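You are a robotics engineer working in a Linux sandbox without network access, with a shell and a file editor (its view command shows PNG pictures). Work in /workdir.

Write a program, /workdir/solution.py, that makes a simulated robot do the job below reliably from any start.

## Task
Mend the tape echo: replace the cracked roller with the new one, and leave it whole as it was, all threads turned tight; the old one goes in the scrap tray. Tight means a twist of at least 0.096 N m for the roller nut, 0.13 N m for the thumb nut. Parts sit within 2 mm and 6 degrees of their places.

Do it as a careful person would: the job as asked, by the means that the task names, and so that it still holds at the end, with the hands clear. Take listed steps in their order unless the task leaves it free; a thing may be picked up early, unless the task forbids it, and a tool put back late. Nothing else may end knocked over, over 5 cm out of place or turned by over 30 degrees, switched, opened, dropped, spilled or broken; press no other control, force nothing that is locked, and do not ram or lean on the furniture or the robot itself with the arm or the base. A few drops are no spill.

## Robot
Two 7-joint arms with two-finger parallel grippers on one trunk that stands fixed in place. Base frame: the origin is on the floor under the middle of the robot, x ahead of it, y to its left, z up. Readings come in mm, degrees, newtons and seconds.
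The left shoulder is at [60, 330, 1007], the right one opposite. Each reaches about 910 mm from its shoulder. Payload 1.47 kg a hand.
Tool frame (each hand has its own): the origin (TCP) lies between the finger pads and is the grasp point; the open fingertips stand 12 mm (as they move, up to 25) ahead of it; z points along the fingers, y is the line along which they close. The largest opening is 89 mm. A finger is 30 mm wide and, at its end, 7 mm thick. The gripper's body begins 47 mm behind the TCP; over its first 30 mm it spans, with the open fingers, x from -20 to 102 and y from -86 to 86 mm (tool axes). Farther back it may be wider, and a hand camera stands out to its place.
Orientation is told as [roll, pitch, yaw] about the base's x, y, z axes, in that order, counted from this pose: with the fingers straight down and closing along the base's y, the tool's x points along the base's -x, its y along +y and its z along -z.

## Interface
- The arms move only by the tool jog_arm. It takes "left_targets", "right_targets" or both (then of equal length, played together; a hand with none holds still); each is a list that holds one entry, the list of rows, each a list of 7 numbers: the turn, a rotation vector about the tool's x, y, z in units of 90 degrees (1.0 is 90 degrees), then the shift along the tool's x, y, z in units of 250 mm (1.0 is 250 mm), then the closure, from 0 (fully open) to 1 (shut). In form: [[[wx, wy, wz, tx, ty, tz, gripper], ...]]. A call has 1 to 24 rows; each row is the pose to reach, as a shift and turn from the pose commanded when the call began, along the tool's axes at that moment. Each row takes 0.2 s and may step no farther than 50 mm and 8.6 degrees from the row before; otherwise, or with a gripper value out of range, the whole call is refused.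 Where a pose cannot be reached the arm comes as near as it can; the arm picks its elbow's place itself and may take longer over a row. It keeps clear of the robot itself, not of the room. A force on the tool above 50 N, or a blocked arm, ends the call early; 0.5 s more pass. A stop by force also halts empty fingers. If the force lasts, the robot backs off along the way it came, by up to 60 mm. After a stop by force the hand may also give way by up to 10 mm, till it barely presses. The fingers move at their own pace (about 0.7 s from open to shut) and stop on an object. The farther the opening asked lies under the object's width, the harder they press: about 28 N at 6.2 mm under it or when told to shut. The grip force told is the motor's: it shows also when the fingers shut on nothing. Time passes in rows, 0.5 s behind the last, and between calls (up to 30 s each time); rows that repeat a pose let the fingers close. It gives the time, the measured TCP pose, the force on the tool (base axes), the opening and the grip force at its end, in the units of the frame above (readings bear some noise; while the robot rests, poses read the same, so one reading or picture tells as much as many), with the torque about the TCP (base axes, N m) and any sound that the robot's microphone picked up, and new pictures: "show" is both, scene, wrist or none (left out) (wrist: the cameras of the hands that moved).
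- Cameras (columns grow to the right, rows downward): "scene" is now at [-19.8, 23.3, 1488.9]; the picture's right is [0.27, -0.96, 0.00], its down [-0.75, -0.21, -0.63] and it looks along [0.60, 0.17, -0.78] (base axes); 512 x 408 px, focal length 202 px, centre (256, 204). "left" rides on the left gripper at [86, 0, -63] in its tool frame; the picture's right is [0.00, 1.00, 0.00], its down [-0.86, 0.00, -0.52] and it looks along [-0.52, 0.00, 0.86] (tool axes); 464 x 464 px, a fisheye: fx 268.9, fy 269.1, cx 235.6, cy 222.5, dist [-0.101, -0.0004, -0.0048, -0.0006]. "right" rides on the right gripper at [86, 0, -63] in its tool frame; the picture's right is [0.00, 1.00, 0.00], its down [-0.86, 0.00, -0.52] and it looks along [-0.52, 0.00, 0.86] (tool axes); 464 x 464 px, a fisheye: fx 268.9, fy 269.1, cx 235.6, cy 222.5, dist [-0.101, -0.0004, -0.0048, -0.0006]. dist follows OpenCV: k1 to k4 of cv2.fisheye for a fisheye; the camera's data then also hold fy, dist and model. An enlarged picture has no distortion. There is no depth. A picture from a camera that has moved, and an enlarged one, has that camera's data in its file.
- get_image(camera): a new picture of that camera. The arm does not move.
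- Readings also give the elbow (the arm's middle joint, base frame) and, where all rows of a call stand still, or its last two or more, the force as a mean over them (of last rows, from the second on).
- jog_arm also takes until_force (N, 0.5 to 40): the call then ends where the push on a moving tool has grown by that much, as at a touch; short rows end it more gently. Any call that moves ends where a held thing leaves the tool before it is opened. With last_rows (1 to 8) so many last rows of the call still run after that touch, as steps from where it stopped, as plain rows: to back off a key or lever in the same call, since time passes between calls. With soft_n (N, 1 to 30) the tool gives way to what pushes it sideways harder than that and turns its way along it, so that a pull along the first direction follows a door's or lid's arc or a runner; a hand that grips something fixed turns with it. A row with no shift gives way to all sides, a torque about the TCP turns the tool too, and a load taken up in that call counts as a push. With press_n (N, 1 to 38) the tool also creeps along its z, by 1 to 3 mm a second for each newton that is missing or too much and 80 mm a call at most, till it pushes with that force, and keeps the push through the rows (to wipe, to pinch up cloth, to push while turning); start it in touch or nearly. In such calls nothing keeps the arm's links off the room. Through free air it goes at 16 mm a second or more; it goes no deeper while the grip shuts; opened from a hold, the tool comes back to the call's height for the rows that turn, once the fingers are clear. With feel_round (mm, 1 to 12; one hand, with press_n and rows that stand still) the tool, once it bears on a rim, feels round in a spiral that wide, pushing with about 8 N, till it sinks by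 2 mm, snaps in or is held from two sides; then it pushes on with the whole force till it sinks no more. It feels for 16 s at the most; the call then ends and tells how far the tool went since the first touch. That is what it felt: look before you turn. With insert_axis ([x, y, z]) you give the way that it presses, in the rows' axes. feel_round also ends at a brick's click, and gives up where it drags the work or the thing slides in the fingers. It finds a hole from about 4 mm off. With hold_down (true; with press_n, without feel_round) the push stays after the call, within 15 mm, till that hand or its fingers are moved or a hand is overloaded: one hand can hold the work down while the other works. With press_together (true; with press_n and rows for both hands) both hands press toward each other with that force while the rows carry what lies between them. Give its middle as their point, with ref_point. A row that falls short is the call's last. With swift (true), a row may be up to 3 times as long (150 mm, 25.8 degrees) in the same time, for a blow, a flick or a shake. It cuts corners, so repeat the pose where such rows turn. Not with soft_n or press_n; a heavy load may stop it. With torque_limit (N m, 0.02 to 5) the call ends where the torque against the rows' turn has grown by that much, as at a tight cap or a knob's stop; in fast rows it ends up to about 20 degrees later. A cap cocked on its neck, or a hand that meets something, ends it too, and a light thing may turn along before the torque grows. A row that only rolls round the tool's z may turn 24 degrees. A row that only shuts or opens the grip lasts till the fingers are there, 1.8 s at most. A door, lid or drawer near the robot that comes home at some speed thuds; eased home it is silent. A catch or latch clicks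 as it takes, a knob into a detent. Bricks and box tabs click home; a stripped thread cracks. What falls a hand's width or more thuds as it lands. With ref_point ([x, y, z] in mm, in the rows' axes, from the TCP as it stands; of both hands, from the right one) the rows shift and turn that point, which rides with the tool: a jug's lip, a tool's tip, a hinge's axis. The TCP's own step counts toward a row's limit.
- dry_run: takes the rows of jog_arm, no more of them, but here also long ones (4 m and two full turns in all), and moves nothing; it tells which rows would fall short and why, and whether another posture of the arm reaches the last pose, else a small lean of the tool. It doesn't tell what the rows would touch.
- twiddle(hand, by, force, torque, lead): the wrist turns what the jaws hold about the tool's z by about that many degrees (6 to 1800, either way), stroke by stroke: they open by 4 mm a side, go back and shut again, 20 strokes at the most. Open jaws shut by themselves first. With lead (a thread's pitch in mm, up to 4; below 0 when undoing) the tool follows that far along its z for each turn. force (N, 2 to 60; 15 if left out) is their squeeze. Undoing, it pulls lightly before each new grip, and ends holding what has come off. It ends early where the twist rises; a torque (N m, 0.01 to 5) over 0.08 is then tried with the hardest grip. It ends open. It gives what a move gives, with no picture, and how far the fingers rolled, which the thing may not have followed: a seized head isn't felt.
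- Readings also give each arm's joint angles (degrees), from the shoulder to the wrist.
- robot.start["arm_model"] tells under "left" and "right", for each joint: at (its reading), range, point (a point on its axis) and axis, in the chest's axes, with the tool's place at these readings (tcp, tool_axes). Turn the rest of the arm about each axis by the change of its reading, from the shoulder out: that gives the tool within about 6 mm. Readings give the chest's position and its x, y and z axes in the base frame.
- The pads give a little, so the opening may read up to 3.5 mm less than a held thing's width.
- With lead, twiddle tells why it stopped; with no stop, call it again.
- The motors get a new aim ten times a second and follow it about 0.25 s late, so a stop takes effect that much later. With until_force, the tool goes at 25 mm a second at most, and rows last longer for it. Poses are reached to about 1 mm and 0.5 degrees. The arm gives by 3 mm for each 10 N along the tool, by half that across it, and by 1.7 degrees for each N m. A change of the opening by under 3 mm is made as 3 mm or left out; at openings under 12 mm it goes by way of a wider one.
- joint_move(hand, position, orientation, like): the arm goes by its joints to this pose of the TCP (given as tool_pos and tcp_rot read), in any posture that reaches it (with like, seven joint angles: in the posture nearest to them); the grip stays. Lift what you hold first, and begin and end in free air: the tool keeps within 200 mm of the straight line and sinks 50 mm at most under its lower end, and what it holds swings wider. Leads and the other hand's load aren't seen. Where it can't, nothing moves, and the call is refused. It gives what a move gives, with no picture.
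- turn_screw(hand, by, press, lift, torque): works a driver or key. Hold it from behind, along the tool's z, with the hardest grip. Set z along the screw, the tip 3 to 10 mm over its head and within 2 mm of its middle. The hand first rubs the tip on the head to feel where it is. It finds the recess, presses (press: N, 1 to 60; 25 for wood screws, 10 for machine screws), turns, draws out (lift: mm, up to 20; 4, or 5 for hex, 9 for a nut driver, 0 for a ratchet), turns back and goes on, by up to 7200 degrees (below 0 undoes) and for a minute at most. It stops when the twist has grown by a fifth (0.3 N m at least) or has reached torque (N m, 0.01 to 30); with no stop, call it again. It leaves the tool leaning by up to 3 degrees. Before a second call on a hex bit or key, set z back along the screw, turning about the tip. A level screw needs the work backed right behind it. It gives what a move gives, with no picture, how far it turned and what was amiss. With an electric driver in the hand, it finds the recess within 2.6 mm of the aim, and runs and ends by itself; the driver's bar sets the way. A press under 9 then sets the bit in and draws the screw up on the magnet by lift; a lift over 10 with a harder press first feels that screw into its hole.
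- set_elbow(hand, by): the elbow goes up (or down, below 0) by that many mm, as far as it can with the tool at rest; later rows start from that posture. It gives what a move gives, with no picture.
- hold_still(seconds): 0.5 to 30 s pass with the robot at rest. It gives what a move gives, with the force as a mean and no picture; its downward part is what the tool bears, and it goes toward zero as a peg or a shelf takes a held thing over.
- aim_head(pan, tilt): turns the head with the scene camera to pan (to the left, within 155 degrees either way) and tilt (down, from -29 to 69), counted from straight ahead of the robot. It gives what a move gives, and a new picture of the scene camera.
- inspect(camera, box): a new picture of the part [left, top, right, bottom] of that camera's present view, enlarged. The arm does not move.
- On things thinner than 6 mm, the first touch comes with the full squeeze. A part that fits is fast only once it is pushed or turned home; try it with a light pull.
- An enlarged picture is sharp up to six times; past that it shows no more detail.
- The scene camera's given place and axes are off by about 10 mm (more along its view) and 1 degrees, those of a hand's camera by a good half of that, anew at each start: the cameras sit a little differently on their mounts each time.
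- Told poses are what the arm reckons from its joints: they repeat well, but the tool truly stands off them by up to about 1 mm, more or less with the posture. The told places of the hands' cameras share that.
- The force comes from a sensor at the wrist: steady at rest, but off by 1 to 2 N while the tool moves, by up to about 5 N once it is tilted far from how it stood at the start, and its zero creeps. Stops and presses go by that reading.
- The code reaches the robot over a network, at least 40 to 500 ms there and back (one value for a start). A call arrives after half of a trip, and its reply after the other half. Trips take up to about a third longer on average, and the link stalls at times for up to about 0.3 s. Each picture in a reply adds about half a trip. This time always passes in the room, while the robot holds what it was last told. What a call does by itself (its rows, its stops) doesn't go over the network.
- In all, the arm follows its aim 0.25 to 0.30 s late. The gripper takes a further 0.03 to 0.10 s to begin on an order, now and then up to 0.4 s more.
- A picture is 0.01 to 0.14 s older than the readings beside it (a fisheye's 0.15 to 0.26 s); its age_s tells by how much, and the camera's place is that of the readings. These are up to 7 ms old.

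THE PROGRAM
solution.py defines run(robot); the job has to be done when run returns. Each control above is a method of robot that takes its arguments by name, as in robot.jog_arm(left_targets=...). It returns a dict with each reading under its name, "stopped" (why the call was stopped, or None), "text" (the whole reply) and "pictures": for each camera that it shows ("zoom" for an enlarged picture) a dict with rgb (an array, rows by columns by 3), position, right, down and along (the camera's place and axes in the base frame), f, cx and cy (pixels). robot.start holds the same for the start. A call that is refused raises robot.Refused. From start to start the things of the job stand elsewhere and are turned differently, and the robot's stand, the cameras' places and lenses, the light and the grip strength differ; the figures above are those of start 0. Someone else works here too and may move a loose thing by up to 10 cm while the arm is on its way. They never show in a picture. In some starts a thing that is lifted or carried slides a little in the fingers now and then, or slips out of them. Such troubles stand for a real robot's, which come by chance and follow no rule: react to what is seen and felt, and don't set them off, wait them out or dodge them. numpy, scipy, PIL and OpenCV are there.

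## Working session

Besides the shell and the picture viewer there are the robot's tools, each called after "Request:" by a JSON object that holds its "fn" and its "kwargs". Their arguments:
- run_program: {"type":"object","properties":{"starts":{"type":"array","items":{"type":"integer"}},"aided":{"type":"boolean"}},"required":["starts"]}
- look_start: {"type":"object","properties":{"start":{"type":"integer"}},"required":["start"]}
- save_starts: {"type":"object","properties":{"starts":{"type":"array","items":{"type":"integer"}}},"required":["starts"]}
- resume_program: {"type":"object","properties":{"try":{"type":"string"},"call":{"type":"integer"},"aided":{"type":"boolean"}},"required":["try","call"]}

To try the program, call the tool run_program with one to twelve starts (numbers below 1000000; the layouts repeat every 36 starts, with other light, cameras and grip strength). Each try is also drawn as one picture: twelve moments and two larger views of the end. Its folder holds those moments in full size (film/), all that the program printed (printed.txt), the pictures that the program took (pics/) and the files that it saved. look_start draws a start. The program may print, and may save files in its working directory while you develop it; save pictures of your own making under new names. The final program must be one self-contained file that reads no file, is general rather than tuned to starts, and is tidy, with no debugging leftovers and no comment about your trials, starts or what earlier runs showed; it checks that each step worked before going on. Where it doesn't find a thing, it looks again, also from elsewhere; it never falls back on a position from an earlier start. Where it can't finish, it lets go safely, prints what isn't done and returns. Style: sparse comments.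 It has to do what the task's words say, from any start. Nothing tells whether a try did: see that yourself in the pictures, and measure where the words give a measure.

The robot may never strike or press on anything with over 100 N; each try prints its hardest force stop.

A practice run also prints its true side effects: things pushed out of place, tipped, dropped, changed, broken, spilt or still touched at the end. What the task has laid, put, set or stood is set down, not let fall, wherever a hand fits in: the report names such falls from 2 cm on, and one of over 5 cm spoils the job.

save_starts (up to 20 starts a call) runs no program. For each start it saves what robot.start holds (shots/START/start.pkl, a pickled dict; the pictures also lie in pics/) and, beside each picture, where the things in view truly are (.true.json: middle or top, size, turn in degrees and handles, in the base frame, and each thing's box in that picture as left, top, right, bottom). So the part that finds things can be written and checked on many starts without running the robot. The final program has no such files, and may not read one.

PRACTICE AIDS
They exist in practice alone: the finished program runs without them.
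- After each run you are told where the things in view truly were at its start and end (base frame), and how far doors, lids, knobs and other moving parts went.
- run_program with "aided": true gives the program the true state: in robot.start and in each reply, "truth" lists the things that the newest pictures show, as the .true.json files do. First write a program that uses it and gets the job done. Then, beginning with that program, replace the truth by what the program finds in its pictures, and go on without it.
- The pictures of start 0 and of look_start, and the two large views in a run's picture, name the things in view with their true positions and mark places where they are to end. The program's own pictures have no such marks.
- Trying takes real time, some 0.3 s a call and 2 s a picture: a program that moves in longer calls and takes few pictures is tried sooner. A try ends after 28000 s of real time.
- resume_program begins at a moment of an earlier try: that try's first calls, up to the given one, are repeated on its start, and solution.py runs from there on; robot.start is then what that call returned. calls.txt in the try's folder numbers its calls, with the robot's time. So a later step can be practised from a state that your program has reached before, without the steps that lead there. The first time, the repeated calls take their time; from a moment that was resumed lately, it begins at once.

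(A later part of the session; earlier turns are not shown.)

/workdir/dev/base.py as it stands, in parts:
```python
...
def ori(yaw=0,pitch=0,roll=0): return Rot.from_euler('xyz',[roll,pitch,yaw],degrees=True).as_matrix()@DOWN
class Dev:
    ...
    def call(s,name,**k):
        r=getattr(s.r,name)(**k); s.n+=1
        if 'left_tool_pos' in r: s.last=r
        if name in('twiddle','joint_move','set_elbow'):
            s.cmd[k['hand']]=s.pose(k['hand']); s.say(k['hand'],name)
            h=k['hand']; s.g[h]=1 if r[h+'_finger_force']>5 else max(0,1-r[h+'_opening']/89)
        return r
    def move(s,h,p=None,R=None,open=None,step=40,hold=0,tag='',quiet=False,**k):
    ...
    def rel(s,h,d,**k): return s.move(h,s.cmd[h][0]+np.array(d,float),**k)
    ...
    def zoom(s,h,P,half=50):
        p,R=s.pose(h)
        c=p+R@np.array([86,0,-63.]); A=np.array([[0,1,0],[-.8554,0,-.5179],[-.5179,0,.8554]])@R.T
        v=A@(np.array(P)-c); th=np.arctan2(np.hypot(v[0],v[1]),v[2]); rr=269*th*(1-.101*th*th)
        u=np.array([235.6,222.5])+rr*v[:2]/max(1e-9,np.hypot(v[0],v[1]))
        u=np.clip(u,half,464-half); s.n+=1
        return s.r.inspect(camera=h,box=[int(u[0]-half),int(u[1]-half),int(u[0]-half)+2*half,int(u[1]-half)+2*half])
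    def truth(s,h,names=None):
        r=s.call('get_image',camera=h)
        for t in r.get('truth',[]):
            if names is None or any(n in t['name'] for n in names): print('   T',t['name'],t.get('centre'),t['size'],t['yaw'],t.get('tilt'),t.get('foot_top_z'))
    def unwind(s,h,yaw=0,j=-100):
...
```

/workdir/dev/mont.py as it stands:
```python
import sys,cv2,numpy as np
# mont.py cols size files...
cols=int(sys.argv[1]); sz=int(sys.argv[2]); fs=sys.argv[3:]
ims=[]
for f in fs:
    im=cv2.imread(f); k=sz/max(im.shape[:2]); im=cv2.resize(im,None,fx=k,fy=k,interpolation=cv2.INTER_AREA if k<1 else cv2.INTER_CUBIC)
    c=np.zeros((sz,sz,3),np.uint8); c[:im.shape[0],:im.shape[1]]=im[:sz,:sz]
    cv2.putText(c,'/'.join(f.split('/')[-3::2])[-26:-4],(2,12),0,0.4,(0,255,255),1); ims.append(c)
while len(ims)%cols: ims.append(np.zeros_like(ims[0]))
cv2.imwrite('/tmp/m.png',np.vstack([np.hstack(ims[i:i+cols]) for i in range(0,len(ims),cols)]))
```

Request:
{"fn": "resume_program", "kwargs": {"try": "004_start0", "call": 38, "aided": true}}

```text
start 0: the program ran to its end; ended at 426 s after 30 calls; force stops 0; side effects: none; picture: runs/005_start0/film.png
truly, at the start (base frame, mm): new roller middle [567.0, -128.0, 747.0], turned 37.0 degrees; head cover middle [640.0, 80.0, 831.0], turned -90.0 degrees; thumb nut middle [640.0, 155.0, 845.0], turned -90.0 degrees; thumb nut middle [640.0, 5.0, 845.0], turned -90.0 degrees; echo scrap top [655.0, 360.0, 744.0], turned -90.0 degrees; scrap tray middle [655.0, 360.0, 752.0], turned -90.0 degrees; tape echo middle [679.0, 80.0, 793.0], turned -90.0 degrees
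truly, at the end (base frame, mm): new roller middle [567.0, -128.0, 747.0], turned 37.0 degrees; spacer collar middle [640.0, 55.0, 818.0], turned -90.0 degrees; head cover middle [640.0, 80.0, 831.0], turned -90.0 degrees; thumb nut middle [544.0, 320.0, 746.0], turned 27.0 degrees; thumb nut middle [641.0, -201.0, 746.0], turned -71.0 degrees; cracked roller middle [640.0, 55.0, 807.0], turned -90.0 degrees; echo scrap top [655.0, 360.0, 744.0], turned -90.0 degrees; scrap tray middle [655.0, 360.0, 752.0], turned -90.0 degrees; tape echo middle [679.0, 80.0, 793.0], turned -90.0 degrees
9.8, 767.2] [0.2, 0.1, 0.2] F [0.0, 0.4, 0.2] M [-0.06, 0.01, 0.01] op 39.7 0.1 j7 -132.2
13  l t 360.9 p [543.7, 319.7, 817.2] [0.1, 0.1, 0.2] F [-0.2, 0.7, 0.1] M [-0.1, -0.02, 0.0] op 39.7 0.1 j7 -133.7
   T thumb nut [544.0, 320.0, 746.0] [24.0, 23.0, 12.0] 27.0 0 [740.0, 752.0]
   T thumb nut [640.0, 5.0, 850.0] [24.0, 23.0, 12.0] 112.0 0 [844.0, 856.0]
15  l t 362.5 p [544.3, 320.7, 950.2] [-0.1, -0.1, -0.2] F [-0.1, 0.0, -0.1] M [0.0, -0.01, 0.0] op 39.7 0.1 j7 -138.4
16 unwind r t 363.3 p [639.5, -201.8, 949.7] [0.2, 0.2, 0.1] F [0.1, -0.2, -0.2] M [0.02, 0.02, -0.01] op 40.0 0.1 j7 -158.1
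17  r t 365.9 p [641.3, 4.7, 911.9] [0.2, 0.1, 0.1] F [0.4, -0.5, -0.4] M [0.07, 0.05, -0.01] op 40.0 0.0 j7 -140.0
18  r t 368.2 p [640.4, 5.2, 871.9] [0.2, 0.2, 0.1] F [0.1, -0.6, -0.2] M [0.08, 0.02, 0.0] op 40.0 0.0 j7 -139.1
19 twiddle r t 412.1 p [639.7, 5.8, 879.0] [0.1, 0.2, 19.8] F [0.6, -0.7, -0.9] M [0.09, 0.09, -0.01] op 22.9 27.7 j7 -157.5
   > fingers rolled: -560.0
   > strokes: 4
   > stopped: it has come off its thread and is still held
   T thumb nut [544.0, 320.0, 746.0] [24.0, 23.0, 12.0] 27.0 0 [740.0, 752.0]
   T thumb nut [640.0, 5.0, 856.0] [24.0, 23.0, 12.0] -52.0 1 [850.0, 862.0]
21  r t 413.7 p [639.9, 5.6, 918.7] [0.1, 0.2, 19.8] F [0.3, -0.8, -0.6] M [0.11, 0.04, -0.01] op 22.9 27.9 j7 -158.5
22 unwind r t 414.5 p [640.3, 5.0, 918.4] [0.1, 0.2, 0.1] F [0.2, -0.8, -0.6] M [0.11, 0.03, -0.01] op 22.9 27.9 j7 -139.9
24  r t 417.2 p [641.8, -198.8, 909.7] [0.1, 0.2, 0.4] F [0.3, -0.9, -0.5] M [0.13, 0.06, -0.01] op 22.9 28.4 j7 -156.8
25  r t 419.5 p [641.9, -200.7, 785.1] [0.1, 0.2, 0.4] F [0.3, -0.4, -0.6] M [0.06, 0.05, 0.0] op 22.9 27.9 j7 -153.2
26  r t 422.2 p [641.9, -200.3, 768.7] [0.1, 0.2, 0.4] F [0.6, -0.6, -0.2] M [0.08, 0.08, 0.0] op 22.9 27.4 j7 -152.6
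   > stopped in row 11 (right hand): the force on the tool changed by as much as was asked; the commanded pose now lies on the row's line, as far along as the tool got
27  r t 423.6 p [641.9, -200.3, 768.7] [0.1, 0.2, 0.4] F [0.6, -0.8, -0.4] M [0.11, 0.09, -0.01] op 40.0 0.2 j7 -152.6
28  r t 424.8 p [641.2, -200.0, 818.6] [0.1, 0.2, 0.4] F [0.2, -0.6, -0.6] M [0.08, 0.03, -0.01] op 40.0 0.1 j7 -154.1
   T thumb nut [544.0, 320.0, 746.0] [24.0, 23.0, 12.0] 27.0 0 [740.0, 752.0]
   T thumb nut [641.0, -201.0, 746.0] [24.0, 23.0, 12.0] -71.0 0 [740.0, 752.0]
30  r t 426.4 p [638.2, -200.3, 949.5] [0.1, -0.2, -0.2] F [0.2, -0.7, -1.1] M [0.09, 0.04, -0.01] op 40.0 0.0 j7 -157.0
```

```bash
cd /workdir; R=$(ls -d runs/* | tail -1); cat $R/printed.txt | head -24; ls $R/pics | grep png | tr '\n' ' '
```

```text
1 unwind l t 333.9 p [574.5, 280.3, 971.5] [-1.7, -0.3, -0.1] F [-0.3, 0.3, 0.3] M [-0.05, -0.05, 0.0] op 40.0 0.1 j7 -147.9
2  l t 335.4 p [639.5, 154.9, 909.1] [0.0, 0.3, 0.0] F [0.1, -0.1, -0.4] M [0.0, 0.02, 0.01] op 40.0 0.1 j7 -137.2
3  l t 336.8 p [640.5, 155.5, 871.0] [-0.1, 0.1, 0.0] F [0.0, 0.3, -0.2] M [-0.04, 0.01, 0.0] op 40.0 0.1 j7 -136.3
4 twiddle l t 347.2 p [639.5, 153.6, 876.5] [0.1, 0.0, -60.1] F [-0.2, 0.3, 0.0] M [-0.04, -0.02, 0.0] op 23.5 27.5 j7 151.1
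   > fingers rolled: -300.0
   > strokes: 2
   > stopped: it has come off its thread and is still held
   T thumb nut [640.0, 155.0, 856.0] [24.0, 23.0, 12.0] -33.0 0 [850.0, 862.0]
   T thumb nut [640.0, 5.0, 850.0] [24.0, 23.0, 12.0] 112.0 0 [844.0, 856.0]
6  l t 348.7 p [638.9, 154.1, 916.4] [0.0, 0.1, -60.1] F [-0.1, 0.6, -0.3] M [-0.1, 0.0, 0.0] op 23.5 27.6 j7 152.0
7 unwind l t 352.1 p [639.9, 153.5, 916.5] [0.2, 0.1, 0.2] F [0.2, 0.3, 0.0] M [-0.05, 0.05, 0.0] op 23.5 27.3 j7 -130.8
9  l t 353.8 p [543.7, 319.3, 911.0] [0.2, 0.1, 0.3] F [-0.1, 0.1, -0.3] M [-0.01, 0.0, 0.0] op 23.5 28.2 j7 -136.5
10  l t 355.4 p [543.9, 319.5, 784.7] [0.1, 0.1, 0.3] F [-0.5, 0.4, -0.2] M [-0.06, -0.06, 0.0] op 23.5 27.2 j7 -132.9
11  l t 358.3 p [544.6, 319.8, 767.2] [0.2, 0.1, 0.3] F [0.0, 0.5, 0.4] M [-0.06, 0.0, 0.01] op 23.5 27.7 j7 -132.2
   > stopped in row 12 (left hand): the force on the tool changed by as much as was asked; the commanded pose now lies on the row's line, as far along as the tool got
12  l t 359.7 p [544.6, 319.8, 767.2] [0.2, 0.1, 0.2] F [0.0, 0.4, 0.2] M [-0.06, 0.01, 0.01] op 39.7 0.1 j7 -132.2
13  l t 360.9 p [543.7, 319.7, 817.2] [0.1, 0.1, 0.2] F [-0.2, 0.7, 0.1] M [-0.1, -0.02, 0.0] op 39.7 0.1 j7 -133.7
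   T thumb nut [544.0, 320.0, 746.0] [24.0, 23.0, 12.0] 27.0 0 [740.0, 752.0]
   T thumb nut [640.0, 5.0, 850.0] [24.0, 23.0, 12.0] 112.0 0 [844.0, 856.0]
15  l t 362.5 p [544.3, 320.7, 950.2] [-0.1, -0.1, -0.2] F [-0.1, 0.0, -0.1] M [0.0, -0.01, 0.0] op 39.7 0.1 j7 -138.4
16 unwind r t 363.3 p [639.5, -201.8, 949.7] [0.2, 0.2, 0.1] F [0.1, -0.2, -0.2] M [0.02, 0.02, -0.01] op 40.0 0.1 j7 -158.1
17  r t 365.9 p [641.3, 4.7, 911.9] [0.2, 0.1, 0.1] F [0.4, -0.5, -0.4] M [0.07, 0.05, -0.01] op 40.0 0.0 j7 -140.0
18  r t 368.2 p [640.4, 5.2, 871.9] [0.2, 0.2, 0.1] F [0.1, -0.6, -0.2] M [0.08, 0.02, 0.0] op 40.0 0.0 j7 -139.1
19 twiddle r t 412.1 p [639.7, 5.8, 879.0] [0.1, 0.2, 19.8] F [0.6, -0.7, -0.9] M [0.09, 0.09, -0.01] op 22.9 27.7 j7 -157.5
052_left.png 056_zoom.png 062_left.png 069_right.png 072_zoom.png 078_right.png 
```

```bash
cd /workdir; cat > dev/e4.py <<'E'
import time
def run(robot):
    d=Dev(robot); t0=time.time()
    h='left'
    d.move(h,[640,200,900],ori(-0,0),open=76)
    d.move(h,[665,200,900],ori(90,0))
    d.unwind(h,90,0)
    d.move(h,[665,80,890],ori(90,0))
    d.zoom(h,[660,150,830],80)
    d.move(h,[640,80,880],ori(90,0))
    d.move(h,[640,80,851],ori(90,0),step=3,until_force=4)
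    d.zoom(h,[640,80,830],120)
    d.move(h,open=48,hold=3)
    d.rel(h,[0,0,20],step=4)
    d.rel(h,[0,0,40],step=10)
    d.truth(h)
    print('real',time.time()-t0)
    d.move(h,[600,330,920],ori(90,0))
    h='right'
    d.move(h,[600,40,930],ori(0,0),open=89)
    d.truth(h)
    d.zoom(h,[640,55,815],70)
    d.move(h,[640,55,880],ori(0,0),open=89)
    d.zoom(h,[640,55,815],45)
    d.zoom(h,[640,55,815],110)
    d.move(h,[620,20,900],ori(-90,0),open=89)
    d.zoom(h,[640,55,815],70)
    d.call('aim_head',pan=8,tilt=45)
    d.move(h,[500,-200,1000],ori(0,0),open=89)
    d.call('inspect',camera='scene',box=[200,160,320,256])
    print('real',time.time()-t0)
E
cat dev/base.py dev/e4.py > solution.py
```

```text
(no output)
```

Request:
{"fn": "resume_program", "kwargs": {"try": "005_start0", "call": 68, "aided": true}}

```text
start 0: the program ran to its end; ended at 455 s after 23 calls; force stops 0; side effects: echo cover is still touched; picture: runs/006_start0/film.png
truly, at the start (base frame, mm): new roller middle [567.0, -128.0, 747.0], turned 37.0 degrees; head cover middle [640.0, 80.0, 831.0], turned -90.0 degrees; thumb nut middle [640.0, 155.0, 845.0], turned -90.0 degrees; thumb nut middle [640.0, 5.0, 845.0], turned -90.0 degrees; echo scrap top [655.0, 360.0, 744.0], turned -90.0 degrees; scrap tray middle [655.0, 360.0, 752.0], turned -90.0 degrees; tape echo middle [679.0, 80.0, 793.0], turned -90.0 degrees
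truly, at the end (base frame, mm): new roller middle [567.0, -128.0, 747.0], turned 37.0 degrees; spacer collar middle [640.0, 55.0, 818.0], turned -90.0 degrees; head cover middle [600.0, 329.0, 901.0], turned -90.0 degrees; roller nut middle [640.0, 55.0, 827.0], turned -90.0 degrees; thumb nut middle [544.0, 320.0, 746.0], turned 27.0 degrees; thumb nut middle [641.0, -201.0, 746.0], turned -71.0 degrees; cracked roller middle [640.0, 55.0, 807.0], turned -90.0 degrees; echo scrap top [655.0, 360.0, 744.0], turned -90.0 degrees; scrap tray middle [655.0, 360.0, 752.0], turned -90.0 degrees; tape echo middle [679.0, 80.0, 793.0], turned -90.0 degrees; leaflet middle [977.0, 134.0, 873.0], turned -70.0 degrees
 j7 -39.3
6  l t 437.4 p [640.3, 80.4, 850.3] [0.1, 0.2, 90.2] F [0.2, 0.0, 0.0] M [0.0, 0.05, 0.0] op 75.7 0.0 j7 -38.4
8  l t 439.2 p [640.4, 80.3, 850.6] [0.1, 0.2, 90.2] F [0.3, 0.0, 0.3] M [-0.07, 0.06, 0.01] op 56.0 28.1 j7 -38.4
9  l t 440.8 p [640.3, 80.3, 871.0] [0.1, 0.2, 90.2] F [-0.1, 0.4, -1.0] M [-0.06, -0.01, 0.0] op 56.0 27.6 j7 -39.0
10  l t 442.2 p [640.2, 80.0, 910.9] [0.1, 0.2, 90.2] F [-0.2, 0.3, -1.3] M [-0.04, -0.01, 0.0] op 56.0 28.1 j7 -40.2
   T new roller [567.0, -128.0, 747.0] [27.0, 27.0, 14.0] 37.0 0 [740.0, 754.0]
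   T head cover [641.0, 79.0, 892.0] [184.0, 56.0, 15.0] -90.0 1 [884.0, 900.0]
   T thumb nut [544.0, 320.0, 746.0] [24.0, 23.0, 12.0] 27.0 0 [740.0, 752.0]
   T echo scrap None [114.0, 84.0] -90.0 None None
   T tape echo [679.0, 80.0, 793.0] [300.0, 231.0, 107.0] -90.0 0 [740.0, 847.0]
   T scrap tray [655.0, 360.0, 752.0] [120.0, 90.0, 25.0] -90.0 0 [740.0, 765.0]
   T leaflet [977.0, 134.0, 873.0] [420.0, 193.0, 265.0] -70.0 0 [740.0, 1005.0]
real 14.492598056793213
12  l t 444.5 p [599.5, 329.8, 919.9] [0.1, -0.1, 90.0] F [-0.6, 0.5, -1.5] M [-0.05, -0.07, 0.0] op 56.0 27.9 j7 -56.5
13  r t 446.6 p [600.7, 40.2, 928.7] [-0.4, 0.1, -0.1] F [0.2, -0.6, -0.9] M [0.09, 0.04, 0.0] op 88.4 0.1 j7 -134.1
   T new roller [567.0, -128.0, 747.0] [27.0, 27.0, 14.0] 37.0 0 [740.0, 754.0]
   T spacer collar [640.0, 55.0, 818.0] [17.0, 17.0, 8.0] -90.0 0 [814.0, 822.0]
   T head cover [600.0, 330.0, 901.0] [184.0, 56.0, 15.0] -90.0 1 [893.0, 909.0]
   T roller nut [640.0, 55.0, 827.0] [21.0, 20.0, 10.0] -90.0 0 [822.0, 832.0]
   T thumb nut [544.0, 320.0, 746.0] [24.0, 23.0, 12.0] 27.0 0 [740.0, 752.0]
   T thumb nut [641.0, -201.0, 746.0] [24.0, 23.0, 12.0] -71.0 0 [740.0, 752.0]
   T cracked roller [640.0, 55.0, 807.0] [27.0, 27.0, 14.0] -90.0 0 [800.0, 814.0]
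   T echo scrap None [114.0, 84.0] -90.0 None None
   T scrap tray [655.0, 360.0, 752.0] [120.0, 90.0, 25.0] -90.0 0 [740.0, 765.0]
   T tape echo [679.0, 80.0, 793.0] [300.0, 231.0, 107.0] -90.0 0 [740.0, 847.0]
   T leaflet [977.0, 134.0, 873.0] [420.0, 193.0, 265.0] -70.0 0 [740.0, 1005.0]
16  r t 448.1 p [640.2, 54.5, 878.9] [-0.3, 0.1, -0.1] F [0.1, -0.6, -0.6] M [0.08, 0.0, -0.01] op 88.4 0.0 j7 -136.9
19  r t 451.1 p [620.2, 20.2, 899.7] [-0.2, -0.3, -90.3] F [0.1, -0.6, -0.6] M [0.08, 0.02, -0.01] op 88.4 0.1 j7 -51.5
22  r t 455.2 p [499.9, -200.3, 1000.3] [0.1, -0.2, 0.2] F [0.4, -0.7, -0.7] M [0.09, 0.08, 0.0] op 88.4 0.1 j7 -165.2
real 31.88816237449646
```

```bash
cd /workdir; R=$(ls -d runs/* | tail -1); cat $R/printed.txt | head -16; ls $R/pics | grep png | tr '\n' ' '; tail -3 runs/005_start0/calls.txt
```

```text
1  l t 428.0 p [640.4, 200.2, 899.7] [0.0, 0.2, -0.1] F [0.5, 0.7, -0.2] M [-0.1, 0.07, 0.0] op 75.7 0.1 j7 -134.4
2  l t 430.8 p [664.9, 200.0, 900.3] [0.1, 0.2, 90.3] F [0.1, 0.2, 0.1] M [-0.02, 0.03, 0.0] op 75.7 0.0 j7 -49.9
3  l t 433.0 p [664.9, 80.2, 889.8] [0.1, 0.2, 90.1] F [-0.3, 0.4, -0.3] M [-0.06, -0.04, 0.0] op 75.7 0.0 j7 -43.0
5  l t 434.8 p [639.7, 80.0, 880.1] [0.1, 0.2, 90.2] F [0.0, 0.4, -0.2] M [-0.06, 0.01, 0.0] op 75.7 0.0 j7 -39.3
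6  l t 437.4 p [640.3, 80.4, 850.3] [0.1, 0.2, 90.2] F [0.2, 0.0, 0.0] M [0.0, 0.05, 0.0] op 75.7 0.0 j7 -38.4
8  l t 439.2 p [640.4, 80.3, 850.6] [0.1, 0.2, 90.2] F [0.3, 0.0, 0.3] M [-0.07, 0.06, 0.01] op 56.0 28.1 j7 -38.4
9  l t 440.8 p [640.3, 80.3, 871.0] [0.1, 0.2, 90.2] F [-0.1, 0.4, -1.0] M [-0.06, -0.01, 0.0] op 56.0 27.6 j7 -39.0
10  l t 442.2 p [640.2, 80.0, 910.9] [0.1, 0.2, 90.2] F [-0.2, 0.3, -1.3] M [-0.04, -0.01, 0.0] op 56.0 28.1 j7 -40.2
   T new roller [567.0, -128.0, 747.0] [27.0, 27.0, 14.0] 37.0 0 [740.0, 754.0]
   T head cover [641.0, 79.0, 892.0] [184.0, 56.0, 15.0] -90.0 1 [884.0, 900.0]
   T thumb nut [544.0, 320.0, 746.0] [24.0, 23.0, 12.0] 27.0 0 [740.0, 752.0]
   T echo scrap None [114.0, 84.0] -90.0 None None
   T tape echo [679.0, 80.0, 793.0] [300.0, 231.0, 107.0] -90.0 0 [740.0, 847.0]
   T scrap tray [655.0, 360.0, 752.0] [120.0, 90.0, 25.0] -90.0 0 [740.0, 765.0]
   T leaflet [977.0, 134.0, 873.0] [420.0, 193.0, 265.0] -70.0 0 [740.0, 1005.0]
real 14.492598056793213
085_zoom.png 089_zoom.png 093_left.png 096_right.png 097_zoom.png 099_zoom.png 100_zoom.png 102_zoom.png 103_scene.png 105_zoom.png 66 424.8 s jog_arm
67 424.9 s get_image
68 426.4 s jog_arm
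```

```bash
cd /workdir; P=runs/006_start0/pics; python3 dev/mont.py 3 464 $P/085_zoom.png $P/089_zoom.png $P/093_left.png $P/096_right.png $P/097_zoom.png $P/099_zoom.png $P/100_zoom.png $P/102_zoom.png $P/105_zoom.png
```

```text
(no output)
```

View /tmp/m.png

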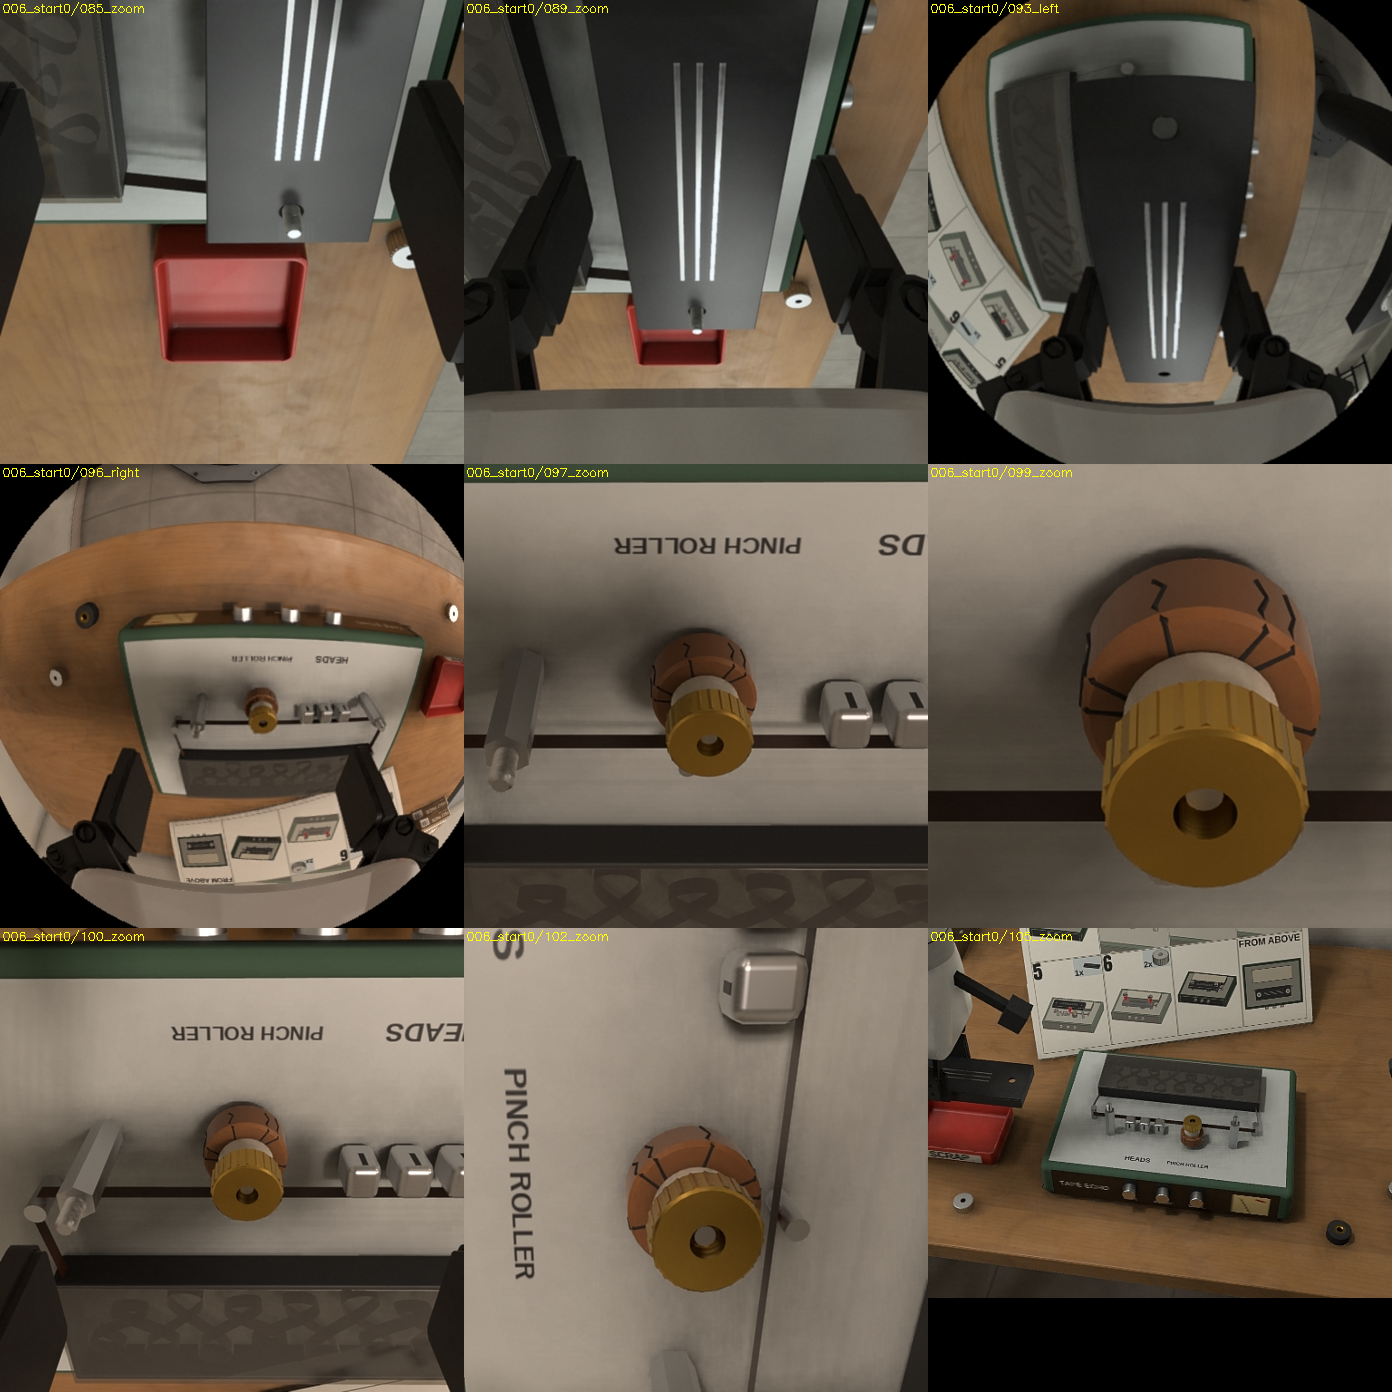

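```bash
cd /workdir; cat > dev/vis.py <<'E'
import numpy as np, cv2, json
def load(f):
    f=f[:-4] if f.endswith('.png') else f
    p=json.load(open(f+'.json')); p['rgb']=cv2.imread(f+'.png')[:,:,::-1].copy(); return p
def project(p,P):
    A=np.array([p['right'],p['down'],p['along']],float); v=(np.asarray(P,float)-np.array(p['position']))@A.T
    if p.get('model')=='fisheye':
        r=np.hypot(v[...,0],v[...,1]); th=np.arctan2(r,v[...,2]); k=p['dist']
        s=th*(1+k[0]*th**2+k[1]*th**4+k[2]*th**6+k[3]*th**8)/np.maximum(r,1e-9); s=np.where(th<1.25,s,1e3)
    else: s=np.where(v[...,2]>1,1/np.maximum(v[...,2],1),1e3)
    return np.stack([p['cx']+p['f']*s*v[...,0],p['cy']+p.get('fy',p['f'])*s*v[...,1]],-1)
def ortho(p,z,x0,x1,y0,y1,res,grid=0):
    X,Y=np.meshgrid(np.arange(x1,x0,-res),np.arange(y1,y0,-res),indexing='ij')
    u=project(p,np.stack([X,Y,np.full(X.shape,z)],-1)).astype(np.float32)
    im=cv2.remap(p['rgb'],u[...,0],u[...,1],cv2.INTER_CUBIC)[:,:,::-1].copy()
    if grid:
        for x in range(int(np.ceil(x0/grid))*grid,int(x1),grid):
            r=int((x1-x)/res); cv2.line(im,(0,r),(8,r),(0,255,255),1); cv2.putText(im,str(x),(10,r+4),0,.35,(0,255,255),1)
        for y in range(int(np.ceil(y0/grid))*grid,int(y1),grid):
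            c=int((y1-y)/res); cv2.line(im,(c,0),(c,8),(0,255,255),1); cv2.putText(im,str(y),(c-10,20),0,.35,(0,255,255),1)
    return im
def ray(p,u,v):
    d=np.array([(u-p['cx'])/p['f'],(v-p['cy'])/p['f'],1.]); d=d@np.array([p['right'],p['down'],p['along']]); return np.array(p['position']),d/np.linalg.norm(d)
def onz(p,u,v,z):
    o,d=ray(p,u,v); return o+d*(z-o[2])/d[2]
E
cat > /tmp/a.py <<'E'
import sys; sys.path.insert(0,'dev')
from vis import *
rows=[]
for s in (0,8,19):
    rows.append(np.hstack([ortho(load(f'shots/{s}/pics/000_{c}'),740,400,1200,-800,800,2.3,100) for c in('left','right')]))
cv2.imwrite('/tmp/m.png',np.vstack(rows))
E
python3 /tmp/a.py
```

```text
(no output)
```

View /tmp/m.png

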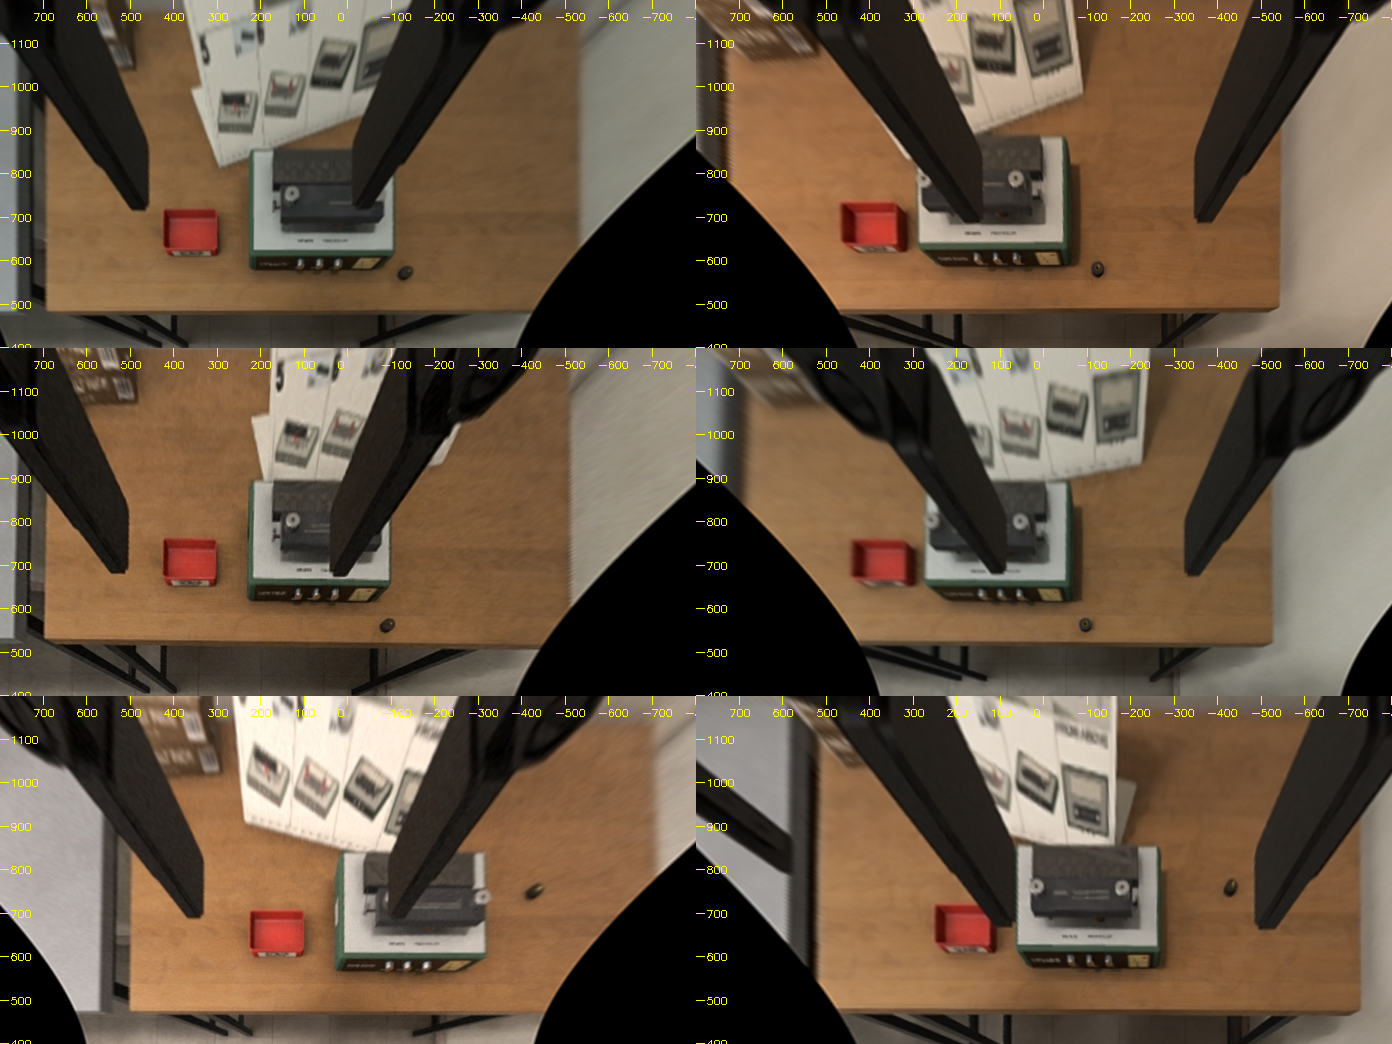

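```bash
cd /workdir; cat > dev/e5.py <<'E'
import time
def run(robot):
    d=Dev(robot); t0=time.time()
    h='left'
    d.move(h,[540,460,920],ori(90,0))
    d.move(h,[540,460,780],ori(90,0))
    d.rel(h,[0,0,-30],step=2,until_force=3)
    d.move(h,open=76,hold=2)
    d.rel(h,[0,0,100],step=20)
    d.move(h,[500,350,950],ori(90,0))
    h='right'
    def down(sp,op):
        d.move(h,[sp[0],sp[1],900],ori())
        d.move(h,[sp[0],sp[1],782],ori())
        d.move(h,[sp[0],sp[1],755],ori(),step=2,until_force=3)
        d.move(h,open=op,hold=2)
        d.rel(h,[0,0,35],step=20)
        d.zoom(h,[sp[0],sp[1],748],45)
        d.move(h,[sp[0],sp[1],900],ori())
    d.move(h,[640,55,900],ori(),open=34)
    d.move(h,[640,55,849],ori(),step=10)
    for i in range(4):
        d.call('twiddle',hand=h,by=-1800,force=20,lead=-1)
        if d.last[h+'_finger_force']>5: break
    d.truth(h,['roller nut'])
    d.rel(h,[0,0,30],step=10)
    d.unwind(h)
    d.zoom(h,[640,55,835],60)
    down([640,-260],34)
    d.move(h,[640,55,900],ori(),open=30)
    d.move(h,[640,55,870],ori(),step=20)
    d.zoom(h,[640,55,820],45)
    d.move(h,[640,55,841],ori(),step=10)
    d.move(h,open=10,hold=2)
    d.rel(h,[0,0,16],step=2)
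    d.rel(h,[0,0,20],step=10)
    d.zoom(h,[640,55,830],60)
    down([590,-260],30)
    d.move(h,[635,55,900],ori(),open=40)
    d.move(h,[635,55,870],ori(),step=20)
    d.zoom(h,[640,55,820],45)
    d.move(h,[635,55,832],ori(),step=3,until_force=3)
    d.move(h,open=20,hold=2)
    d.rel(h,[0,0,10],step=2)
    d.rel(h,[0,0,24],step=4)
    d.rel(h,[0,0,20],step=10)
    d.zoom(h,[640,55,830],70)
    down([540,-260],40)
    d.move(h,[640,55,900],ori(),open=89)
    d.move(h,[640,55,860],ori())
    d.zoom(h,[640,55,810],45)
    d.move(h,[640,55,880],ori(-80))
    d.zoom(h,[640,55,810],45)
    d.move(h,[640,5,880],ori(0))
    d.zoom(h,[640,5,835],45)
    d.move(h,[567,-128,880],ori(0),open=50)
    d.move(h,[567,-128,810],ori(0))
    d.zoom(h,[567,-128,750],45)
    d.move(h,[567,-128,900],ori(0))
    d.truth(h)
    print('real',time.time()-t0)
E
cat dev/base.py dev/e5.py > solution.py
```

```text
(no output)
```

Request:
{"fn": "resume_program", "kwargs": {"try": "006_start0", "call": 91, "aided": true}}

```text
start 0: the program ran to its end; ended at 726 s after 65 calls; force stops 0; side effects: none; picture: runs/007_start0/film.png
truly, at the start (base frame, mm): new roller middle [567.0, -128.0, 747.0], turned 37.0 degrees; head cover middle [640.0, 80.0, 831.0], turned -90.0 degrees; thumb nut middle [640.0, 155.0, 845.0], turned -90.0 degrees; thumb nut middle [640.0, 5.0, 845.0], turned -90.0 degrees; echo scrap top [655.0, 360.0, 744.0], turned -90.0 degrees; scrap tray middle [655.0, 360.0, 752.0], turned -90.0 degrees; tape echo middle [679.0, 80.0, 793.0], turned -90.0 degrees
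truly, at the end (base frame, mm): new roller middle [567.0, -128.0, 747.0], turned 37.0 degrees; spacer collar middle [589.0, -260.0, 744.0], turned -90.0 degrees; head cover middle [540.0, 461.0, 747.0], turned -90.0 degrees; roller nut middle [642.0, -260.0, 745.0], turned -108.0 degrees; thumb nut middle [544.0, 320.0, 746.0], turned 27.0 degrees; thumb nut middle [641.0, -201.0, 746.0], turned -71.0 degrees; cracked roller middle [545.0, -260.0, 747.0], turned -90.0 degrees; echo scrap top [655.0, 360.0, 744.0], turned -90.0 degrees; scrap tray middle [655.0, 360.0, 752.0], turned -90.0 degrees; tape echo middle [679.0, 80.0, 793.0], turned -90.0 degrees
704.3 p [539.5, -260.0, 899.1] [0.0, 0.0, 0.2] F [0.0, -0.7, 0.1] M [0.1, 0.03, -0.01] op 26.7 27.3 j7 -167.3
48  r t 705.7 p [539.5, -259.8, 781.1] [0.0, 0.0, 0.2] F [0.4, -0.8, -0.2] M [0.11, 0.08, -0.02] op 26.7 27.6 j7 -158.6
49  r t 707.7 p [540.4, -259.7, 772.3] [0.0, 0.0, 0.2] F [0.3, -0.9, 0.5] M [0.12, 0.07, -0.02] op 26.7 27.6 j7 -157.8
   > stopped in row 7 (right hand): the force on the tool changed by as much as was asked; the commanded pose now lies on the row's line, as far along as the tool got
50  r t 709.4 p [540.4, -259.7, 772.3] [0.0, 0.0, 0.2] F [0.4, -0.8, 0.5] M [0.1, 0.07, -0.01] op 40.3 0.0 j7 -157.8
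51  r t 710.4 p [539.9, -259.9, 806.9] [0.0, 0.0, 0.2] F [0.3, -0.7, 0.3] M [0.09, 0.07, -0.03] op 40.3 0.1 j7 -160.7
53  r t 711.7 p [539.5, -260.9, 899.8] [0.0, -0.1, 0.2] F [0.6, -0.9, 0.0] M [0.12, 0.09, -0.02] op 40.3 0.1 j7 -167.4
54  r t 714.2 p [641.0, 53.4, 900.7] [-0.1, 0.0, 0.0] F [0.5, -0.7, 0.5] M [0.1, 0.07, -0.02] op 88.4 0.1 j7 -137.6
55  r t 715.1 p [639.9, 54.3, 859.7] [-0.1, 0.0, 0.1] F [0.3, -1.2, 0.0] M [0.16, 0.06, -0.02] op 88.4 0.1 j7 -136.5
57  r t 717.9 p [640.4, 54.8, 880.7] [0.0, 0.0, -80.3] F [0.6, -0.9, -0.2] M [0.11, 0.1, -0.02] op 88.4 0.0 j7 -60.5
59  r t 720.7 p [640.2, 4.5, 880.6] [0.0, -0.2, 0.0] F [0.4, -0.8, 0.2] M [0.11, 0.06, -0.01] op 88.4 0.2 j7 -138.6
61  r t 723.1 p [567.4, -127.1, 880.1] [0.0, -0.1, 0.0] F [0.5, -0.7, 0.7] M [0.09, 0.09, -0.02] op 50.5 0.1 j7 -146.6
62  r t 724.9 p [567.4, -128.8, 810.1] [0.0, -0.2, 0.0] F [0.4, -0.9, 0.3] M [0.12, 0.07, -0.02] op 50.5 0.1 j7 -143.2
64  r t 726.2 p [566.7, -129.0, 900.5] [0.0, -0.2, -0.1] F [0.7, -1.1, 0.0] M [0.14, 0.11, -0.01] op 50.5 0.0 j7 -147.6
   T new roller [567.0, -128.0, 747.0] [27.0, 27.0, 14.0] 37.0 0 [740.0, 754.0]
   T spacer collar [589.0, -260.0, 744.0] [17.0, 17.0, 8.0] -90.0 0 [740.0, 748.0]
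   T head cover [540.0, 461.0, 747.0] [184.0, 56.0, 15.0] -90.0 0 [740.0, 755.0]
   T roller nut [642.0, -260.0, 745.0] [21.0, 20.0, 10.0] -108.0 0 [740.0, 750.0]
   T thumb nut [544.0, 320.0, 746.0] [24.0, 23.0, 12.0] 27.0 0 [740.0, 752.0]
   T thumb nut [641.0, -201.0, 746.0] [24.0, 23.0, 12.0] -71.0 0 [740.0, 752.0]
   T cracked roller [545.0, -260.0, 747.0] [27.0, 27.0, 14.0] -90.0 0 [740.0, 754.0]
   T echo scrap None [114.0, 84.0] -90.0 None None
   T scrap tray [655.0, 360.0, 752.0] [120.0, 90.0, 25.0] -90.0 0 [740.0, 765.0]
   T tape echo [679.0, 80.0, 793.0] [300.0, 231.0, 107.0] -90.0 0 [740.0, 847.0]
real 317.65673422813416
```

```bash
cd /workdir; R=$(ls -d runs/* | tail -1); cat $R/printed.txt | head -52 | cut -c1-140; python3 dev/mont.py 4 350 $R/pics/*zoom.png
```

```text
1  l t 456.7 p [539.3, 460.5, 920.0] [0.1, -0.1, 89.9] F [-0.4, 0.6, -1.0] M [-0.08, -0.04, -0.01] op 56.0 27.4 j7 -68.8
2  l t 458.9 p [539.9, 460.9, 780.0] [0.0, 0.2, 89.9] F [-0.3, 0.3, -1.3] M [-0.04, -0.03, 0.0] op 56.0 27.6 j7 -63.6
3  l t 461.6 p [540.3, 460.8, 766.8] [0.0, 0.2, 89.9] F [-0.2, 0.5, 0.0] M [-0.09, 0.03, -0.03] op 56.0 27.6 j7 -63.1
   > stopped in row 10 (left hand): the force on the tool changed by as much as was asked; the commanded pose now lies on the row's line, as
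4  l t 463.0 p [540.2, 460.8, 766.8] [0.0, 0.2, 89.9] F [-0.3, 0.6, -0.3] M [-0.09, -0.03, 0.0] op 75.7 0.1 j7 -63.1
5  l t 464.8 p [539.8, 460.9, 866.5] [0.0, 0.2, 89.9] F [-0.2, 0.4, -0.2] M [-0.06, -0.02, 0.0] op 75.7 0.2 j7 -67.4
6  l t 466.2 p [499.5, 349.3, 950.0] [-0.2, -0.1, 90.0] F [0.2, 0.4, -0.1] M [-0.05, 0.05, -0.01] op 75.7 0.0 j7 -56.6
7  r t 468.4 p [641.0, 54.4, 899.7] [-0.1, 0.1, 0.0] F [0.2, -1.0, -0.2] M [0.13, 0.03, -0.01] op 34.5 0.1 j7 -139.1
8  r t 470.2 p [640.3, 54.6, 847.8] [0.1, 0.1, 0.0] F [0.1, -0.7, -0.5] M [0.1, 0.01, -0.01] op 34.5 0.1 j7 -137.9
9 twiddle r t 536.7 p [640.3, 55.5, 849.6] [-0.4, 0.0, 20.4] F [0.2, -1.1, -0.5] M [0.16, 0.03, -0.01] op 32.5 0.1 j7 -156.7
   > fingers rolled: -741.0
   > strokes: 6
10 twiddle r t 609.9 p [640.4, 55.4, 852.3] [0.3, -0.7, 20.2] F [0.3, -0.7, -0.3] M [0.08, 0.05, -0.02] op 31.3 0.1 j7 -156.2
   > fingers rolled: -900.0
   > strokes: 6
11 twiddle r t 653.6 p [639.6, 54.8, 858.4] [0.6, -0.7, 20.1] F [0.6, -0.7, -0.7] M [0.09, 0.09, -0.01] op 20.0 27.2 j7 -156.1
   > fingers rolled: -540.0
   > strokes: 4
   > stopped: it has come off its thread and is still held
   T roller nut [640.0, 55.0, 838.0] [21.0, 20.0, 10.0] -88.0 1 [833.0, 843.0]
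13  r t 655.2 p [639.5, 55.5, 888.3] [0.6, -0.7, 20.1] F [0.6, -0.8, -0.3] M [0.12, 0.1, -0.01] op 20.0 28.3 j7 -156.9
14 unwind r t 656.0 p [639.6, 54.6, 888.7] [0.6, -0.7, 0.2] F [0.5, -0.7, -0.2] M [0.09, 0.09, -0.02] op 20.0 28.2 j7 -137.8
16  r t 659.1 p [641.4, -259.2, 899.2] [-0.1, 0.2, 0.4] F [0.6, -0.8, -0.2] M [0.11, 0.09, -0.02] op 20.0 28.2 j7 -163.3
17  r t 661.2 p [641.0, -259.7, 782.1] [0.0, 0.0, 0.3] F [0.3, -0.6, -0.1] M [0.07, 0.06, -0.01] op 20.0 27.8 j7 -159.5
18  r t 664.0 p [641.7, -259.9, 765.3] [0.0, 0.0, 0.3] F [0.3, -0.9, 0.1] M [0.13, 0.02, -0.01] op 20.0 27.9 j7 -159.0
   > stopped in row 11 (right hand): the force on the tool changed by as much as was asked; the commanded pose now lies on the row's line, a
19  r t 665.5 p [641.6, -259.9, 765.3] [0.0, 0.0, 0.3] F [0.2, -1.0, -0.1] M [0.13, 0.04, -0.01] op 34.5 0.0 j7 -159.0
20  r t 666.5 p [641.2, -259.5, 799.8] [0.0, 0.0, 0.2] F [0.2, -0.9, -0.2] M [0.11, 0.04, -0.02] op 34.5 0.1 j7 -160.0
22  r t 667.8 p [638.7, -259.9, 899.9] [-0.1, -0.2, -0.2] F [0.1, -0.8, -0.4] M [0.1, 0.03, -0.02] op 34.5 0.1 j7 -162.6
23  r t 670.0 p [641.0, 54.4, 900.7] [-0.1, -0.2, -0.4] F [0.4, -1.2, 0.1] M [0.17, 0.04, -0.01] op 30.4 0.1 j7 -137.7
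24  r t 671.2 p [640.1, 55.2, 870.2] [-0.1, -0.2, -0.3] F [0.5, -0.8, 0.2] M [0.11, 0.08, -0.02] op 30.4 0.1 j7 -136.8
26  r t 672.5 p [639.8, 54.6, 840.7] [-0.1, -0.2, -0.3] F [0.3, -1.0, 0.1] M [0.14, 0.05, -0.01] op 30.4 0.1 j7 -136.2
27  r t 674.2 p [639.7, 54.9, 840.9] [-0.1, -0.2, -0.2] F [0.3, -0.8, 0.2] M [0.13, 0.04, -0.02] op 16.8 27.6 j7 -136.2
28  r t 676.4 p [640.1, 54.9, 857.2] [0.0, -0.2, -0.2] F [0.6, -0.8, 0.0] M [0.12, 0.11, -0.01] op 16.8 28.1 j7 -136.6
29  r t 677.6 p [639.9, 55.6, 877.0] [-0.1, -0.2, -0.2] F [0.3, -0.8, -0.2] M [0.1, 0.05, -0.02] op 16.8 27.6 j7 -137.0
31  r t 679.9 p [589.0, -259.3, 900.5] [0.0, 0.0, -0.1] F [0.5, -0.4, 0.2] M [0.06, 0.1, -0.01] op 16.8 27.7 j7 -164.0
32  r t 681.1 p [589.8, -259.5, 782.7] [-0.1, 0.0, -0.2] F [0.2, -0.9, -0.1] M [0.13, 0.03, -0.01] op 16.8 28.0 j7 -158.0
33  r t 683.6 p [589.2, -259.4, 766.9] [-0.1, 0.0, -0.2] F [0.3, -0.9, 0.4] M [0.13, 0.04, -0.02] op 16.8 27.7 j7 -157.1
   > stopped in row 10 (right hand): the force on the tool changed by as much as was asked; the commanded pose now lies on the row's line, a
34  r t 685.0 p [589.1, -259.4, 766.9] [-0.1, 0.0, -0.1] F [0.3, -0.8, 0.1] M [0.1, 0.04, -0.02] op 29.9 0.0 j7 -157.1
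35  r t 686.1 p [589.4, -259.8, 802.0] [-0.1, 0.0, -0.2] F [0.3, -1.1, -0.1] M [0.15, 0.05, -0.01] op 29.9 0.0 j7 -159.0
37  r t 687.4 p [590.0, -260.5, 900.0] [-0.1, 0.0, -0.2] F [0.2, -1.1, -0.4] M [0.12, 0.05, -0.03] op 29.9 0.0 j7 -163.7
38  r t 690.4 p [635.5, 54.0, 901.6] [0.1, 0.0, 0.2] F [0.4, -0.5, 0.2] M [0.07, 0.07, -0.02] op 40.0 0.2 j7 -137.3
39  r t 692.2 p [634.8, 54.5, 869.9] [0.0, 0.0, 0.2] F [0.4, -1.0, 0.5] M [0.13, 0.07, -0.02] op 40.0 0.0 j7 -136.4
41  r t 695.5 p [634.9, 55.0, 832.0] [0.0, 0.0, 0.2] F [0.3, -0.7, 0.3] M [0.1, 0.04, -0.01] op 40.0 0.1 j7 -135.7
42  r t 697.2 p [634.9, 55.1, 832.2] [0.0, 0.0, 0.2] F [0.3, -1.0, 0.2] M [0.14, 0.04, -0.01] op 26.7 27.2 j7 -135.7
43  r t 698.8 p [634.8, 54.9, 842.2] [0.0, 0.0, 0.2] F [0.6, -0.6, -0.6] M [0.11, 0.08, -0.02] op 26.7 27.6 j7 -135.8
44  r t 700.6 p [634.2, 55.5, 866.4] [0.0, 0.1, 0.2] F [0.4, -1.1, -0.5] M [0.16, 0.07, -0.02] op 26.7 27.2 j7 -136.4
45  r t 701.8 p [634.7, 54.9, 886.4] [0.0, 0.0, 0.2] F [0.5, -0.9, -0.3] M [0.13, 0.08, -0.01] op 26.7 27.3 j7 -136.9
47  r t 704.3 p [539.5, -260.0, 899.1] [0.0, 0.0, 0.2] F [0.0, -0.7, 0.1] M [0.1, 0.03, -0.01] op 26.7 27.3 j7 -167.3
48  r t 705.7 p [539.5, -259.8, 781.1] [0.0, 0.0, 0.2] F [0.4, -0.8, -0.2] M [0.11, 0.08, -0.02] op 26.7 27.6 j7 -158.6
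49  r t 707.7 p [540.4, -259.7, 772.3] [0.0, 0.0, 0.2] F [0.3, -0.9, 0.5] M [0.12, 0.07, -0.02] op 26.7 27.6 j7 -157.8
```

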